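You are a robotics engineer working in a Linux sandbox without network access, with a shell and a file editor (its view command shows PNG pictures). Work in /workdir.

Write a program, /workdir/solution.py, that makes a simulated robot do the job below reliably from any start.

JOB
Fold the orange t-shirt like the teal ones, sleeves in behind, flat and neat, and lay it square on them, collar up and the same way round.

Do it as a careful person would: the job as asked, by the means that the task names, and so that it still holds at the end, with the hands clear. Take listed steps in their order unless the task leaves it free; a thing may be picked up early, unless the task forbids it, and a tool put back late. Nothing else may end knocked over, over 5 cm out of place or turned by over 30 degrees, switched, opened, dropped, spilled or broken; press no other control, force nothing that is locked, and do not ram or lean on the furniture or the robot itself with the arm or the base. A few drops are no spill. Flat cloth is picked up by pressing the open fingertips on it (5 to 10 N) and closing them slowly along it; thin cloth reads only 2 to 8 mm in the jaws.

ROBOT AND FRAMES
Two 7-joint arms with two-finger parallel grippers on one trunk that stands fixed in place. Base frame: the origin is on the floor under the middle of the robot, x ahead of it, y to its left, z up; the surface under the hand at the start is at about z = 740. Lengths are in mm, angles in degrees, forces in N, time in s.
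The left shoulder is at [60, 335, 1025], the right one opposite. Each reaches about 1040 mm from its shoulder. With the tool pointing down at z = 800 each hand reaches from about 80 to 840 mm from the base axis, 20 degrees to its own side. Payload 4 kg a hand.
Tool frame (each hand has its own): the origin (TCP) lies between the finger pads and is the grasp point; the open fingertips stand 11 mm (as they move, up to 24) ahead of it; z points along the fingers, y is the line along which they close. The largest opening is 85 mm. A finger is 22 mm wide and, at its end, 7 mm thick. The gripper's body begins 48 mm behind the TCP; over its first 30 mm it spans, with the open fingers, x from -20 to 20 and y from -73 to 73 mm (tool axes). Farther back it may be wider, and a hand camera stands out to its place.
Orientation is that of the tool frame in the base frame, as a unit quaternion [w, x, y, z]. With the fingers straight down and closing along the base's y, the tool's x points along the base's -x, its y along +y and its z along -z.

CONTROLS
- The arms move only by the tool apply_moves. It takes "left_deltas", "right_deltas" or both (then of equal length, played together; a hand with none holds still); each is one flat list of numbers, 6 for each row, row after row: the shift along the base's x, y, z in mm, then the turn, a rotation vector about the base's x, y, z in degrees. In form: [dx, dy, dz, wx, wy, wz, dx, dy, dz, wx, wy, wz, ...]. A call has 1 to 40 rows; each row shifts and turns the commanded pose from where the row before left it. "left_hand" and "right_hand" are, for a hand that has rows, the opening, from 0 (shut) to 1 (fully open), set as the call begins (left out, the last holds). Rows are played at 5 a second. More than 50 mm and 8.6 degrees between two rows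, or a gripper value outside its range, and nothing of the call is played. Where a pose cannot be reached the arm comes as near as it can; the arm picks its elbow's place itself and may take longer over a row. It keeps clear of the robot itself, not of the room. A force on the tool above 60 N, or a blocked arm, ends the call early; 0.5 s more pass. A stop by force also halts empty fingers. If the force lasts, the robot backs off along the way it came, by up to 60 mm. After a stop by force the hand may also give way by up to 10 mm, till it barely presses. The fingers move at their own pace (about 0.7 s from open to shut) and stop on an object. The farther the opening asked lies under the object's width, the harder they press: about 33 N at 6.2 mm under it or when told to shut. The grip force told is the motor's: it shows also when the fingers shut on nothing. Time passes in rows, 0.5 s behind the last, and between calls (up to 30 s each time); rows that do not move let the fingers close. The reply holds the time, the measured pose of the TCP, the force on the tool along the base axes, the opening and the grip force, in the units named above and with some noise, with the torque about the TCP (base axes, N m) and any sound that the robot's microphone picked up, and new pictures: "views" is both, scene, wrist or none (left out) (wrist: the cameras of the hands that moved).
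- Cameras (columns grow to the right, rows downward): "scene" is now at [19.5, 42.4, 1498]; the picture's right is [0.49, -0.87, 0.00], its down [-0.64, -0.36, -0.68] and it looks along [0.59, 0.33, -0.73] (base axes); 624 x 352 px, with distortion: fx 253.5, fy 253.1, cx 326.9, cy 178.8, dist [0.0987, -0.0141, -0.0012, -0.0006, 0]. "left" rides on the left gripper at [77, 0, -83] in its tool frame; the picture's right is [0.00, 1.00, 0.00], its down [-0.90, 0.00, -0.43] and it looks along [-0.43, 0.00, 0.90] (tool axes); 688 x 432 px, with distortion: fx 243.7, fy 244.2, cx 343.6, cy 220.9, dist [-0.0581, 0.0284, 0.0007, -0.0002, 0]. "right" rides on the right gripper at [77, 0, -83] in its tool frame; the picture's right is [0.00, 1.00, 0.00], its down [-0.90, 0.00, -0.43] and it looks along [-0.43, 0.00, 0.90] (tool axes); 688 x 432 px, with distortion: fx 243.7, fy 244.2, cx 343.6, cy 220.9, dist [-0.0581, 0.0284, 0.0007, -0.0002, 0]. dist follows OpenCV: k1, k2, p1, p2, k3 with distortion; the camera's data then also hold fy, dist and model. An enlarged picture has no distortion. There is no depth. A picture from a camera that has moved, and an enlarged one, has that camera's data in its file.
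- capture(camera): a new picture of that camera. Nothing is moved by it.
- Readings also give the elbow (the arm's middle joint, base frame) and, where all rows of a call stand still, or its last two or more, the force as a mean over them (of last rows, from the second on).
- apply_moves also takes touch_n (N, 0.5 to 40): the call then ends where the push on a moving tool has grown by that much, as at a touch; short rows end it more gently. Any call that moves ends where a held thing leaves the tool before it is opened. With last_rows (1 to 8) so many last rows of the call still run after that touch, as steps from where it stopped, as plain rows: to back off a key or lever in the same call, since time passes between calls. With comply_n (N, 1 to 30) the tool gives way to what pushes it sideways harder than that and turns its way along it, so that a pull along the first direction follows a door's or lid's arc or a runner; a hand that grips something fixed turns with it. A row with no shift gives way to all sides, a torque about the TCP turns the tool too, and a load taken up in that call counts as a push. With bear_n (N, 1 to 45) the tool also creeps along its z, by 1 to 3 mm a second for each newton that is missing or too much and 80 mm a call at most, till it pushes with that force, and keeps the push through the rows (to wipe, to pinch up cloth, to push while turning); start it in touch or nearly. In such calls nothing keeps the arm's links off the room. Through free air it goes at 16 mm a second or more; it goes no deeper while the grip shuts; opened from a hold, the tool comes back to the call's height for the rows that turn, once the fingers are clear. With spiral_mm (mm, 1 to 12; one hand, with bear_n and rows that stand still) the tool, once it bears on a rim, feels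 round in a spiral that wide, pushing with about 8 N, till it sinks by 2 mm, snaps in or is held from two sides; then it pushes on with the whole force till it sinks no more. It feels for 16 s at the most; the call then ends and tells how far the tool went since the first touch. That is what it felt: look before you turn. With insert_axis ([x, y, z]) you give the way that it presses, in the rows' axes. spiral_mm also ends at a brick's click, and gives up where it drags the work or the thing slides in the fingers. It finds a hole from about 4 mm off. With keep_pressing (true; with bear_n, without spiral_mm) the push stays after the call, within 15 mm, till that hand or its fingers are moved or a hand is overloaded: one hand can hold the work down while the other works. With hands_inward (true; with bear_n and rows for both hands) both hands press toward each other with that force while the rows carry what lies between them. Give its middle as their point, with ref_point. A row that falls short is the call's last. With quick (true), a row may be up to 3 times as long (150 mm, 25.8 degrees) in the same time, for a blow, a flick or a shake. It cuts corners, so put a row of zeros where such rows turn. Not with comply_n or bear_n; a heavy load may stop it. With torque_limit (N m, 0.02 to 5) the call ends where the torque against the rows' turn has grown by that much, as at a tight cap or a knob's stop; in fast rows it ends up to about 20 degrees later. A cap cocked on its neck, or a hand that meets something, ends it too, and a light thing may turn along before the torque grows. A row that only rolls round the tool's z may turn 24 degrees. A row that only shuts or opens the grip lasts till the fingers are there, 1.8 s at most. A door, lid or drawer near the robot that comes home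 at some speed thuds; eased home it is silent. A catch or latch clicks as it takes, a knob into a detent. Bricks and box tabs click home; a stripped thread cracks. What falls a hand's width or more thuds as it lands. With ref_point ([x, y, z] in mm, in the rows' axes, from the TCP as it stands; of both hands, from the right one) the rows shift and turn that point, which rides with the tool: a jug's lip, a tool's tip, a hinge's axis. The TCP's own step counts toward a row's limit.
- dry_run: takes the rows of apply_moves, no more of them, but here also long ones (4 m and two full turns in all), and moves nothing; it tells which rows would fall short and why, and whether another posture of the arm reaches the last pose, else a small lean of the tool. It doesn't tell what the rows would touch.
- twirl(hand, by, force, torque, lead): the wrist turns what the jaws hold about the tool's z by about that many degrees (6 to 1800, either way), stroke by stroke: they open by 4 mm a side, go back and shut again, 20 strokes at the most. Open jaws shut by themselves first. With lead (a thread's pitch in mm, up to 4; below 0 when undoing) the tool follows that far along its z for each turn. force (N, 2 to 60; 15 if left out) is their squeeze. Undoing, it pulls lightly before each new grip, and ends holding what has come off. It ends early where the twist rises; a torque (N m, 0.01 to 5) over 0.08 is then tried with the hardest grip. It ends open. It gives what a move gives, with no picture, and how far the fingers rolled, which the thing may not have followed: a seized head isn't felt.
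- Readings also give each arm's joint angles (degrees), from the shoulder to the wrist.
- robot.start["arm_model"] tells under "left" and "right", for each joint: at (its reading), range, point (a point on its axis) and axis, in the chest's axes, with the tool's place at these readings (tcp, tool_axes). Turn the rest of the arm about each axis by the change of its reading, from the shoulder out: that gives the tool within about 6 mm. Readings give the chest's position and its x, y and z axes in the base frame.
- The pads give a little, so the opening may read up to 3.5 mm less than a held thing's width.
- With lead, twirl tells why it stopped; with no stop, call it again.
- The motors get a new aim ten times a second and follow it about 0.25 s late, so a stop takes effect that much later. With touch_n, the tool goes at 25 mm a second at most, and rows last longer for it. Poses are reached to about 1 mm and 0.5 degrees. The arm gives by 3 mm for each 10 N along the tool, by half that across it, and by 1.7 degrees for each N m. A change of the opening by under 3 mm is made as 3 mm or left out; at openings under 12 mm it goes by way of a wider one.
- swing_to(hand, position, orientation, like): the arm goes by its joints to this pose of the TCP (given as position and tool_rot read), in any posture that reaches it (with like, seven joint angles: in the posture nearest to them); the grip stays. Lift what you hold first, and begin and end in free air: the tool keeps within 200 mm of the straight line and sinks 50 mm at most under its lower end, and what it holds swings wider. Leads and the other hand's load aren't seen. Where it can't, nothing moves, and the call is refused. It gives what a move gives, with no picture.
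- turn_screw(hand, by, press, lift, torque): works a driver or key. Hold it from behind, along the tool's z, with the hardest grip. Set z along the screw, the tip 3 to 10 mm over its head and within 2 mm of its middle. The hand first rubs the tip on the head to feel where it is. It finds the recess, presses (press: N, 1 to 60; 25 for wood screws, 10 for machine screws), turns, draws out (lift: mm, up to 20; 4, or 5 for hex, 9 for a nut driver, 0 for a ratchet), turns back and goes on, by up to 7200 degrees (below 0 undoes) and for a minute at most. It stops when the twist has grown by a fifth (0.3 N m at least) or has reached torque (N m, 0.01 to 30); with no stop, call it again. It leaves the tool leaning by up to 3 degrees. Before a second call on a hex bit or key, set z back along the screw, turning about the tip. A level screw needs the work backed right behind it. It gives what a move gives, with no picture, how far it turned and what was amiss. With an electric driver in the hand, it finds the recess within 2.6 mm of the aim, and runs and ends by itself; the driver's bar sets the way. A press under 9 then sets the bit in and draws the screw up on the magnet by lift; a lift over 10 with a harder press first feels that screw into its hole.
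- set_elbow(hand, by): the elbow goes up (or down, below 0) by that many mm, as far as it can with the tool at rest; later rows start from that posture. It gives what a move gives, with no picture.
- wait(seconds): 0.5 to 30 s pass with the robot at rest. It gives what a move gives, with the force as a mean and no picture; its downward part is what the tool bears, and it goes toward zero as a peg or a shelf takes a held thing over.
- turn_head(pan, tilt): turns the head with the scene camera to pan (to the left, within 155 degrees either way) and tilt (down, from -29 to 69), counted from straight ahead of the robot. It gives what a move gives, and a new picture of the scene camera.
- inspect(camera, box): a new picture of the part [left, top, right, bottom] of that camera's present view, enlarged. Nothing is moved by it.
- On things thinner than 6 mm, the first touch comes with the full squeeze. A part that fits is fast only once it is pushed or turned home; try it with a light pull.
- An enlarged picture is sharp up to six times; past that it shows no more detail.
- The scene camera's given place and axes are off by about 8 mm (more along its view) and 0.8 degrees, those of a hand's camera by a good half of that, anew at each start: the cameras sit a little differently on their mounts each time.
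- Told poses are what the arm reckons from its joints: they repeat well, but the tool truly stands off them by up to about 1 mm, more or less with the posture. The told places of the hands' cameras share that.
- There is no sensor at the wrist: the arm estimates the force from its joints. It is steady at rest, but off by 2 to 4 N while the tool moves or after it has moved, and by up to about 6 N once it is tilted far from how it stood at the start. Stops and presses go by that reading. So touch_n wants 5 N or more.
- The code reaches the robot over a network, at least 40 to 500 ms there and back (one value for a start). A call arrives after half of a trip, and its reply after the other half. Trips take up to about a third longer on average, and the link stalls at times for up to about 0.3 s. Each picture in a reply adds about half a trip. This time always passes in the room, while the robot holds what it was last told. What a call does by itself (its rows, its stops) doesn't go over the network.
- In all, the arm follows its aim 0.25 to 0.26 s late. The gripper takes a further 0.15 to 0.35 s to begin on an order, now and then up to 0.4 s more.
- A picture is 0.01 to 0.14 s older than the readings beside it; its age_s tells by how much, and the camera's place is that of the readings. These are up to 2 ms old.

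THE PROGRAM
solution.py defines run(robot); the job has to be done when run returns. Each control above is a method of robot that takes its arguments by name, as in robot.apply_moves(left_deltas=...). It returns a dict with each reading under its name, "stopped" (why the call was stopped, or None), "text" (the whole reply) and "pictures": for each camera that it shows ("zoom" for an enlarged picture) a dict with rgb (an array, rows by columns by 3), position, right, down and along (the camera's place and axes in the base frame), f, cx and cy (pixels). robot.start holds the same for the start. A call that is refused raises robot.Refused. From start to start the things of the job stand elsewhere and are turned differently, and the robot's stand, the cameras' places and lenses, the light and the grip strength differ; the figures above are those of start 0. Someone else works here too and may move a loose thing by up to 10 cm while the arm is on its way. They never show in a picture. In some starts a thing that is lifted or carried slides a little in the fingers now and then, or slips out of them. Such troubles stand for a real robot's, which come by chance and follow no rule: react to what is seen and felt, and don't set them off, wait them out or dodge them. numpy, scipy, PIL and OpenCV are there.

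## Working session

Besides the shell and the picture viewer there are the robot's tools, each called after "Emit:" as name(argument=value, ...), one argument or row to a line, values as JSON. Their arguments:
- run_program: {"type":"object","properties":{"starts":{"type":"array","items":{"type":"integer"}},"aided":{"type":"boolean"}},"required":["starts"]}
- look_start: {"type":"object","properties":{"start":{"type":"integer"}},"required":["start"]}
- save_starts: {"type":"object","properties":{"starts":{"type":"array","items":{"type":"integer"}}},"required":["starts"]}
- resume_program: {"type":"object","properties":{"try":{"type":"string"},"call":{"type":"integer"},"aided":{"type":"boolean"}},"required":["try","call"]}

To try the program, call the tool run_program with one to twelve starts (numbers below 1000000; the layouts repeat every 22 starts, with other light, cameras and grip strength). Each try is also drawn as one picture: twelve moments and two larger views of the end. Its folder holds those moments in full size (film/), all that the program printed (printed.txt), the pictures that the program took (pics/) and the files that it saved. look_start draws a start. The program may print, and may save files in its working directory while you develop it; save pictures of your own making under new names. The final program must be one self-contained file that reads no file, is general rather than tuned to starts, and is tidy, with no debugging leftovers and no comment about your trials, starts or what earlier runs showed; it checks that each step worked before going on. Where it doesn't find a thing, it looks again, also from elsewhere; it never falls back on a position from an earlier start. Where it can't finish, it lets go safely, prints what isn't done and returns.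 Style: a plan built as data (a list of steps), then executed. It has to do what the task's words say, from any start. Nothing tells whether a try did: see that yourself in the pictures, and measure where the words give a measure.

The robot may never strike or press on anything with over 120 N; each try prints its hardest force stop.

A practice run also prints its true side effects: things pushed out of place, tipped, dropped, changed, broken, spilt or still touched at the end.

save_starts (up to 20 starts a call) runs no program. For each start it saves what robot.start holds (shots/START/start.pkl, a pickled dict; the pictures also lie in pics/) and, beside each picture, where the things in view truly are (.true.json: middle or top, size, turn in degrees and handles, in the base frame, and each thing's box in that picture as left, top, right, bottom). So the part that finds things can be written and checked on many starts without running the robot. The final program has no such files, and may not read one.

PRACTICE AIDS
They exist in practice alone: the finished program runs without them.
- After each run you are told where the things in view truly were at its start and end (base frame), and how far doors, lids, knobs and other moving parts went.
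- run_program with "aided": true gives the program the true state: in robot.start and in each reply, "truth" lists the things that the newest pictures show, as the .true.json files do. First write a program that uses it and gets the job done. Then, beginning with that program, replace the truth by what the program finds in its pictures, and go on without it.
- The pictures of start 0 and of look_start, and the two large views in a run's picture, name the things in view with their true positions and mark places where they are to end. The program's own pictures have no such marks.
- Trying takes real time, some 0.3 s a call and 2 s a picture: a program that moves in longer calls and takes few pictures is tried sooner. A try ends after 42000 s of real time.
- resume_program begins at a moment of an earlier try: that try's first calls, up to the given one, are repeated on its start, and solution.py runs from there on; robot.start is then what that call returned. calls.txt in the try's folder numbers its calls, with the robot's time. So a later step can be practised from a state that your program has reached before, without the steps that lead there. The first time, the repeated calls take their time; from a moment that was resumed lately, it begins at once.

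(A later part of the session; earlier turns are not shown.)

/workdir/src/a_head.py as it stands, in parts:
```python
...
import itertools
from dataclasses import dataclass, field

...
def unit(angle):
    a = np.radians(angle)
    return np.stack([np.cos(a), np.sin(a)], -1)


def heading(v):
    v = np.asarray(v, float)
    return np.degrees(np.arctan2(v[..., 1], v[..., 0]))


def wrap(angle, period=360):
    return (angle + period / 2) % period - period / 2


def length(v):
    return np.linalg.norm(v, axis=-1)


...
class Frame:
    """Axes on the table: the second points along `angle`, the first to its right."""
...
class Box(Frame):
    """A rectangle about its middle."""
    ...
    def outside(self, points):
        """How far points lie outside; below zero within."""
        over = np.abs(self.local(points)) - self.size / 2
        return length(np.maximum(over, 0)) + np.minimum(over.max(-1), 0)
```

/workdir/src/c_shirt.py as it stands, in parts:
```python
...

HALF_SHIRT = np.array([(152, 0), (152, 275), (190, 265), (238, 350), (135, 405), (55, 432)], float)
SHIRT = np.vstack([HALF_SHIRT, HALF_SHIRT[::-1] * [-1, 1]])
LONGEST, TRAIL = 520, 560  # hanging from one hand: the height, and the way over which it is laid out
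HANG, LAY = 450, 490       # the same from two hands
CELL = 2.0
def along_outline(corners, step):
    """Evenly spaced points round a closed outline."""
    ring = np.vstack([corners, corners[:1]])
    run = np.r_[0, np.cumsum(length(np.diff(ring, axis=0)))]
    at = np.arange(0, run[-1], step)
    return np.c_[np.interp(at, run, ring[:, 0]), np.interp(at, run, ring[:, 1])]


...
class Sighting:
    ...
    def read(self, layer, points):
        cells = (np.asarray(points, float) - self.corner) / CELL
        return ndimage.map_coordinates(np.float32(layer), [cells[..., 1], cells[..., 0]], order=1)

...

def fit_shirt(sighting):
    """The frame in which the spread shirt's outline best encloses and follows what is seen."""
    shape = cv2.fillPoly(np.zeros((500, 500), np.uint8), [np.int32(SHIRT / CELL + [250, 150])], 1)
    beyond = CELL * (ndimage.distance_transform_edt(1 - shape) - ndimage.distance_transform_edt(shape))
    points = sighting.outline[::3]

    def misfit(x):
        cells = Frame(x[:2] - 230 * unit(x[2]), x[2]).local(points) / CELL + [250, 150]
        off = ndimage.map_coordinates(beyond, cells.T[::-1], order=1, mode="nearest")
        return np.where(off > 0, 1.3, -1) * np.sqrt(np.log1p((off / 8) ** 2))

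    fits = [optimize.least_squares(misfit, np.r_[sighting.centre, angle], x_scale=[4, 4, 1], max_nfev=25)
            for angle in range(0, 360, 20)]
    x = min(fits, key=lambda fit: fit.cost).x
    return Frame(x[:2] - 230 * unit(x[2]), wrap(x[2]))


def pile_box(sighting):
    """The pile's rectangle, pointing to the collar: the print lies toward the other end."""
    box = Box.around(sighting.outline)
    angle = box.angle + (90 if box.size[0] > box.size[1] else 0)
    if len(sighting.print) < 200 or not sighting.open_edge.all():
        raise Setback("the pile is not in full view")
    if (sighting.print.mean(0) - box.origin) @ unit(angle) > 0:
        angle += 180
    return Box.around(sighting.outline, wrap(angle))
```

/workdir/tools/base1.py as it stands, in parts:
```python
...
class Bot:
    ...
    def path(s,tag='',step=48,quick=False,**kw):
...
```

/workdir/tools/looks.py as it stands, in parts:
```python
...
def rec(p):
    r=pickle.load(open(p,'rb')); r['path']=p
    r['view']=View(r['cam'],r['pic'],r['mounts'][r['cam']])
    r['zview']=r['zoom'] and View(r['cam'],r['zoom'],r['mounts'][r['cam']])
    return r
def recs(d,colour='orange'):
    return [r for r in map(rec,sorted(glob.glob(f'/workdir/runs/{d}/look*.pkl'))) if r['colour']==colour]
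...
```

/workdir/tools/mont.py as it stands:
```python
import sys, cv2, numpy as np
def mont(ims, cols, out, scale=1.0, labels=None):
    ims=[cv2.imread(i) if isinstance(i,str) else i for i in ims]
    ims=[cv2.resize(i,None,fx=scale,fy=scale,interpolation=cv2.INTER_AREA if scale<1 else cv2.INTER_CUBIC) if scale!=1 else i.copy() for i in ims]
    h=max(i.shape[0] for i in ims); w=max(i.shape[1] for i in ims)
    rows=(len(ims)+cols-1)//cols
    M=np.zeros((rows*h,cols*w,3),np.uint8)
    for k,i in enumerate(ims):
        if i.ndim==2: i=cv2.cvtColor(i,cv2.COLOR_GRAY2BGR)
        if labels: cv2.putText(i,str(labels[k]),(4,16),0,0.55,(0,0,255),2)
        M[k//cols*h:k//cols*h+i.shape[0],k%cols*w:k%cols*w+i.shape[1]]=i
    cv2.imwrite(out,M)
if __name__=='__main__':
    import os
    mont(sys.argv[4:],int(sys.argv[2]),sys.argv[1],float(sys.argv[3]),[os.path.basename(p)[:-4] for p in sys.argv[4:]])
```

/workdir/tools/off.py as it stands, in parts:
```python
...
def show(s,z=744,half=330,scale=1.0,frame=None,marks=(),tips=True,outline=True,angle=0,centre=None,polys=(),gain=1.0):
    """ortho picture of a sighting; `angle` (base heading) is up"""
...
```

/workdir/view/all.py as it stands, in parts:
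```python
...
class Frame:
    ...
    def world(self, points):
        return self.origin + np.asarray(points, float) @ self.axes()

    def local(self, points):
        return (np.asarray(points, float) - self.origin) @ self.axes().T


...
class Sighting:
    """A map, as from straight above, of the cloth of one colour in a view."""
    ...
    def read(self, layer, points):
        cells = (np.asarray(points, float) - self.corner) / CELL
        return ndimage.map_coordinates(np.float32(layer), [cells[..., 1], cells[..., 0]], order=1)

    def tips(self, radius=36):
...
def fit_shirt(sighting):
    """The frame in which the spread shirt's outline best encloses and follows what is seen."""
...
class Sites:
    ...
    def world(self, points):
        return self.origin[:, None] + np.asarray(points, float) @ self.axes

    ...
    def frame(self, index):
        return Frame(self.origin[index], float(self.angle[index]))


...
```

```bash
cd /workdir
ls runs/009_start1/film runs/010_start2/film; python3 - <<'EOF'
import sys; sys.path.insert(0,'/workdir/tools')
from mont import *
import glob
f=sorted(glob.glob('/workdir/runs/010_start2/film/*.png'))
print(cv2.imread(f[0]).shape)
P=sorted(glob.glob('/workdir/runs/009_start1/pics/*.png')); print([p.split('/')[-1] for p in P][40:])
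mont([f[2],f[3],f[5]]+['/workdir/runs/009_start13/pics/'+n+'.png' for n in ('092_left','097_left','097_right','106_right','111_left','111_right')],3,'/workdir/view/a.png',0.85)
EOF
```

```text
runs/009_start1/film:
00_0s.png
01_12s.png
02_28s.png
03_53s.png
04_64s.png
05_85s.png
06_100s.png
07_121s.png
08_133s.png
09_161s.png
10_189s.png
11_214s.png

runs/010_start2/film:
00_0s.png
01_16s.png
02_29s.png
03_42s.png
04_58s.png
05_75s.png
06_94s.png
07_110s.png
08_134s.png
09_142s.png
10_158s.png
11_173s.png
(400, 640, 3)
['076_zoom.png', '077_left.png', '077_right.png', '084_scene.png', '085_scene.png', '086_scene.png', '090_right.png', '092_right.png', '093_zoom.png', '094_left.png', '094_right.png', '099_left.png', '099_right.png', '099_scene.png', '103_right.png', '104_zoom.png', '105_left.png', '105_right.png', '110_left.png', '110_right.png', '110_scene.png']
```

View /workdir/view/a.png

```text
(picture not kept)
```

```bash
cd /workdir
cat > /tmp/t2.py <<'EOF'
__name__='x'
exec(open('/workdir/tools/looks.py').read())
ims=[]
for p in ('009_start1/look06','009_start13/look06','009_start13/look05'):
    r=rec('/workdir/runs/'+p+'.pkl'); s=Sighting(r['zview'],'orange',r['near']); f=fit_shirt(s)
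    im=show(s,half=280,scale=2.2,frame=f,angle=f.angle,centre=f.world((0,220)),tips=False,outline=False,marks=r['truth']['own_corners']+[r['truth']['neck']])
    print(p,s.area,f.local(np.array(r['truth']['own_corners']+[r['truth']['neck']])[:,:2]).round().tolist(),[f.local(t.place).round().tolist() for t in s.tips()],f.local(s.print).min(0),f.local(s.print).max(0),r['truth']['top_z'],r['truth']['lies_open'])
    print(cv2.approxPolyDP(np.float32(f.local(s.outline)),3,True)[:,0].round().tolist())
    ims.append(im)
mont(ims,3,'/workdir/view/a.png')
EOF
python3 /tmp/t2.py
```

```text
009_start1/look06 136780.0 [[-146.0, 5.0], [153.0, 4.0], [187.0, 283.0], [-194.0, 338.0], [-1.0, 428.0]] [[196.0, 265.0], [152.0, 4.0], [-148.0, 1.0], [-210.0, 334.0], [-56.0, 436.0], [51.0, 437.0]] [-35.2 273. ] [ 36.9 317.7] 775.0 0.91
[[171.0, 360.0], [187.0, 329.0], [190.0, 297.0], [198.0, 271.0], [194.0, 264.0], [164.0, 261.0], [159.0, 251.0], [157.0, 60.0], [151.0, 37.0], [152.0, 4.0], [-148.0, 1.0], [-156.0, 54.0], [-159.0, 259.0], [-181.0, 290.0], [-191.0, 312.0], [-209.0, 328.0], [-208.0, 339.0], [-167.0, 378.0], [-142.0, 388.0], [-56.0, 436.0], [-19.0, 426.0], [19.0, 428.0], [51.0, 437.0], [117.0, 398.0]]
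009_start13/look06 136940.0 [[-130.0, 24.0], [123.0, 11.0], [153.0, 313.0], [-230.0, 339.0], [1.0, 431.0]] [[-238.0, 340.0], [199.0, 250.0], [-143.0, 10.0], [54.0, 440.0], [-50.0, 444.0], [114.0, 5.0], [-194.0, 270.0], [184.0, 362.0]] [-29.9 276.3] [ 42.2 322.4] 768.0 0.92
[[182.0, 365.0], [191.0, 333.0], [201.0, 256.0], [193.0, 249.0], [164.0, 253.0], [160.0, 250.0], [148.0, 74.0], [131.0, 39.0], [126.0, 13.0], [108.0, 3.0], [94.0, 9.0], [-43.0, 6.0], [-143.0, 10.0], [-154.0, 56.0], [-151.0, 166.0], [-156.0, 258.0], [-161.0, 266.0], [-196.0, 272.0], [-224.0, 324.0], [-236.0, 337.0], [-235.0, 345.0], [-197.0, 363.0], [-157.0, 373.0], [-50.0, 444.0], [-27.0, 432.0], [-3.0, 428.0], [24.0, 429.0], [54.0, 440.0], [77.0, 421.0], [157.0, 382.0]]
009_start13/look05 119004.0 [[-105.0, 56.0], [123.0, 37.0], [229.0, 355.0], [-128.0, 413.0], [-27.0, 426.0]] [[236.0, 345.0], [-137.0, 416.0], [124.0, 40.0], [190.0, 265.0], [-175.0, 365.0], [27.0, 443.0], [-81.0, 430.0], [-134.0, 53.0]] [-37.6 297.5] [ 33.  327.5] 776.0 0.79
[[235.0, 348.0], [192.0, 267.0], [184.0, 265.0], [155.0, 272.0], [143.0, 246.0], [148.0, 184.0], [124.0, 40.0], [74.0, 37.0], [-57.0, 41.0], [-120.0, 47.0], [-135.0, 55.0], [-134.0, 66.0], [-143.0, 79.0], [-139.0, 219.0], [-141.0, 309.0], [-175.0, 365.0], [-156.0, 387.0], [-140.0, 415.0], [-123.0, 417.0], [-113.0, 400.0], [-81.0, 430.0], [-67.0, 425.0], [-26.0, 424.0], [15.0, 434.0], [27.0, 443.0], [44.0, 431.0], [125.0, 408.0], [216.0, 363.0]]
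```

View /workdir/view/a.png

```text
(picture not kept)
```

```bash
cd /workdir && python3 - <<'EOF'
p='src/c_shirt.py'; s=open(p).read()
s=s.replace("[(152, 0), (152, 275), (190, 265), (238, 350), (135, 405), (55, 432)]","[(156, 0), (157, 264), (200, 254), (244, 336), (133, 394), (53, 438), (20, 428)]")
s=s.replace("LONGEST, TRAIL","""CORNERS = {(part, side): HALF_SHIRT[k] * [side, 1] for part, k in (("hem", 0), ("cuff", 3)) for side in (-1, 1)}
PRINT = Box(np.array([0.0, 298.0]), 90, np.array([90.0, 62.0]))
LONGEST, TRAIL""",1)
i=s.index('def fit_shirt'); j=s.index('def pile_box')
s=s[:i]+'''def distance_beyond(mask):
    return CELL * (ndimage.distance_transform_edt(~mask) - ndimage.distance_transform_edt(mask))


def drawn(outline, cell, cells):
    """A mask of an outline, with the origin in its middle."""
    return cv2.fillPoly(np.zeros((cells, cells), np.uint8), [np.int32(np.round(outline / cell + cells // 2))], 1)


BEYOND_SHIRT = distance_beyond(drawn(SHIRT, CELL, 600) > 0)


@dataclass
class Lie:
    """How the shirt lies: spread in `frame`, with whatever reaches past `crease` folded back."""
    frame: Frame
    crease: Frame
    misfit: float = 0.0

    def mirrored(self, points):
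        return self.crease.world(self.crease.local(points) * [1, -1])

    def place(self, points):
        local = self.crease.local(self.frame.world(points))
        return self.crease.world(np.stack([local[..., 0], np.abs(local[..., 1])], -1))

    def beyond_layers(self, points):
        """How far points lie outside each of the two layers."""
        cells = self.frame.local(np.stack([points, self.mirrored(points)])) / CELL + len(BEYOND_SHIRT) // 2
        return ndimage.map_coordinates(BEYOND_SHIRT, [cells[..., 1], cells[..., 0]], order=1, mode="nearest")


def fit_shirt(sighting):
    """Explain what is seen as the shirt lying open or folded once along one of its straight edges."""
    seen, beyond_seen, shirt = sighting.outline[::4], distance_beyond(sighting.mask), along_outline(SHIRT, 18)
    printed = sighting.print[::len(sighting.print) // 12 + 1]
    middle = np.array([0, 230])

    def lie(x):
        return Lie(Frame(x[:2] - middle[1] * unit(x[2]), wrap(x[2])), Frame(sighting.centre - x[3] * unit(x[4]), x[4]))

    def misfit(x):
        trial = lie(x)
        off_print = PRINT.outside(trial.frame.local(np.stack([printed, trial.mirrored(printed)]))).min(0)
        off = np.r_[np.maximum(trial.beyond_layers(seen).min(0), -trial.crease.local(seen)[:, 1]),
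                    np.maximum(sighting.read(beyond_seen, trial.place(shirt)), 0), np.maximum(off_print, 0)]
        return np.sign(off) * np.sqrt(np.log1p((off / 12) ** 2) / len(seen))

    corners = cv2.approxPolyDP(cv2.convexHull(np.float32(seen)), 10, True)[:, 0]
    edges = sorted(zip(corners, np.roll(corners, -1, 0)), key=lambda edge: -length(edge[1] - edge[0]))[:3]
    creases = [Frame(a, heading(b - a) + 90) for a, b in edges] + [Frame(sighting.centre - [900, 0], 0)]
    steps = 8.0 * np.arange(-70, 70)
    grid, fits = sighting.centre + np.stack(np.meshgrid(steps, steps), -1), []
    for crease in creases:
        unfolded = np.maximum(*(sighting.read(sighting.mask, g) for g in (grid, Lie(None, crease).mirrored(grid))))
        starts = []
        for angle in range(0, 360, 10):
            shape = np.float32(drawn(Frame(0, angle).world(SHIRT - middle), 8, 73))
            overlap = cv2.filter2D(unfolded, -1, shape, borderType=cv2.BORDER_CONSTANT)
            starts.append(np.r_[grid.reshape(-1, 2)[overlap.argmax()], angle, crease.local(sighting.centre)[1], crease.angle])
        starts.sort(key=lambda x: (misfit(x) ** 2).sum())
        fits += [optimize.least_squares(misfit, x, x_scale=[4, 4, 1, 4, 1], max_nfev=15) for x in starts[:7]]
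    best = min(fits, key=lambda fit: fit.cost)
    return replace(lie(best.x), misfit=2 * best.cost)


'''+s[j:]
s=s.replace("np.float32(layer), [cells[..., 1], cells[..., 0]], order=1)","np.asarray(layer, float), [cells[..., 1], cells[..., 0]], order=1, mode=\"nearest\")")
open(p,'w').write(s)
p='src/a_head.py'; s=open(p).read(); s=s.replace("dataclass, field","dataclass, field, replace"); open(p,'w').write(s)
EOF
cat > tools/fits.py <<'EOF'
import sys
args=sys.argv[1:]; __name__='x'
exec(open('/workdir/tools/looks.py').read())
ims=[];L=[]
for d in args:
  for r in recs(d):
    if r['step'] not in('trail','open','hem'): continue
    s=Sighting(r['zview'],'orange',r['near']); t=time.time(); lie=fit_shirt(s); t=time.time()-t
    own=np.array(r['truth']['own_corners'])[:,:2]; m=lie.place(np.array(list(CORNERS.values())))
    e=min((length(m-own[list(o)]) for o in((0,1,2,3),(1,0,3,2),(0,1,3,2),(1,0,2,3))),key=sum)
    print(r['path'][14:],r['step'],round(lie.misfit,2),e,round(t,1))
    ims.append(show(s,half=300,tips=False,outline=False,polys=[lie.place(along_outline(SHIRT,5))],marks=own)); L.append(d[9:]+' '+r['path'][-6:-4]+' %.2f'%lie.misfit)
mont(ims,6,'/workdir/view/a.png',1,L)
EOF
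python3 tools/fits.py 009_start1 009_start13 009_start6 009_start2
```

```text
009_start1/look03.pkl trail 1.76 [160.6   4.6   4.4  63.7] 1.5
009_start1/look04.pkl open 1.08 [ 62.6  87.  209.3   8.8] 1.2
009_start1/look05.pkl open 0.09 [ 3.2  3.7  9.6 10. ] 1.4
009_start1/look06.pkl hem 0.4 [ 2.9  9.7 77.3 53. ] 0.8
009_start1/look07.pkl hem 0.38 [21.6 15.3 14.1 54.3] 1.2
009_start13/look03.pkl trail 2.05 [277.2  50.9  95.9  63.9] 0.9
009_start13/look04.pkl open 0.9 [77.4 13.7 11.3 15.5] 1.1
009_start13/look05.pkl open 0.98 [23.2 28.7 14.2 70. ] 1.3
009_start13/look06.pkl hem 0.26 [31.5 23.1  8.7 43.8] 0.9
009_start13/look07.pkl hem 1.05 [125.  295.8 332.1 238.1] 1.1
009_start6/look03.pkl trail 2.08 [291.5  71.1  89.   76.3] 1.0
009_start6/look04.pkl open 0.82 [71.1 11.5 12.8  9.4] 0.9
009_start6/look05.pkl open 0.87 [32.7 35.4  3.  10.4] 1.1
009_start6/look06.pkl open 0.74 [44.1 76.8 31.8  3.5] 0.9
009_start6/look07.pkl open 0.08 [55.   1.2  2.6  4.7] 0.9
009_start2/look03.pkl trail 2.56 [260.6 408.7 359.9 203.1] 1.4
009_start2/look04.pkl open 0.64 [55.  14.7 11.4  3.1] 1.8
```

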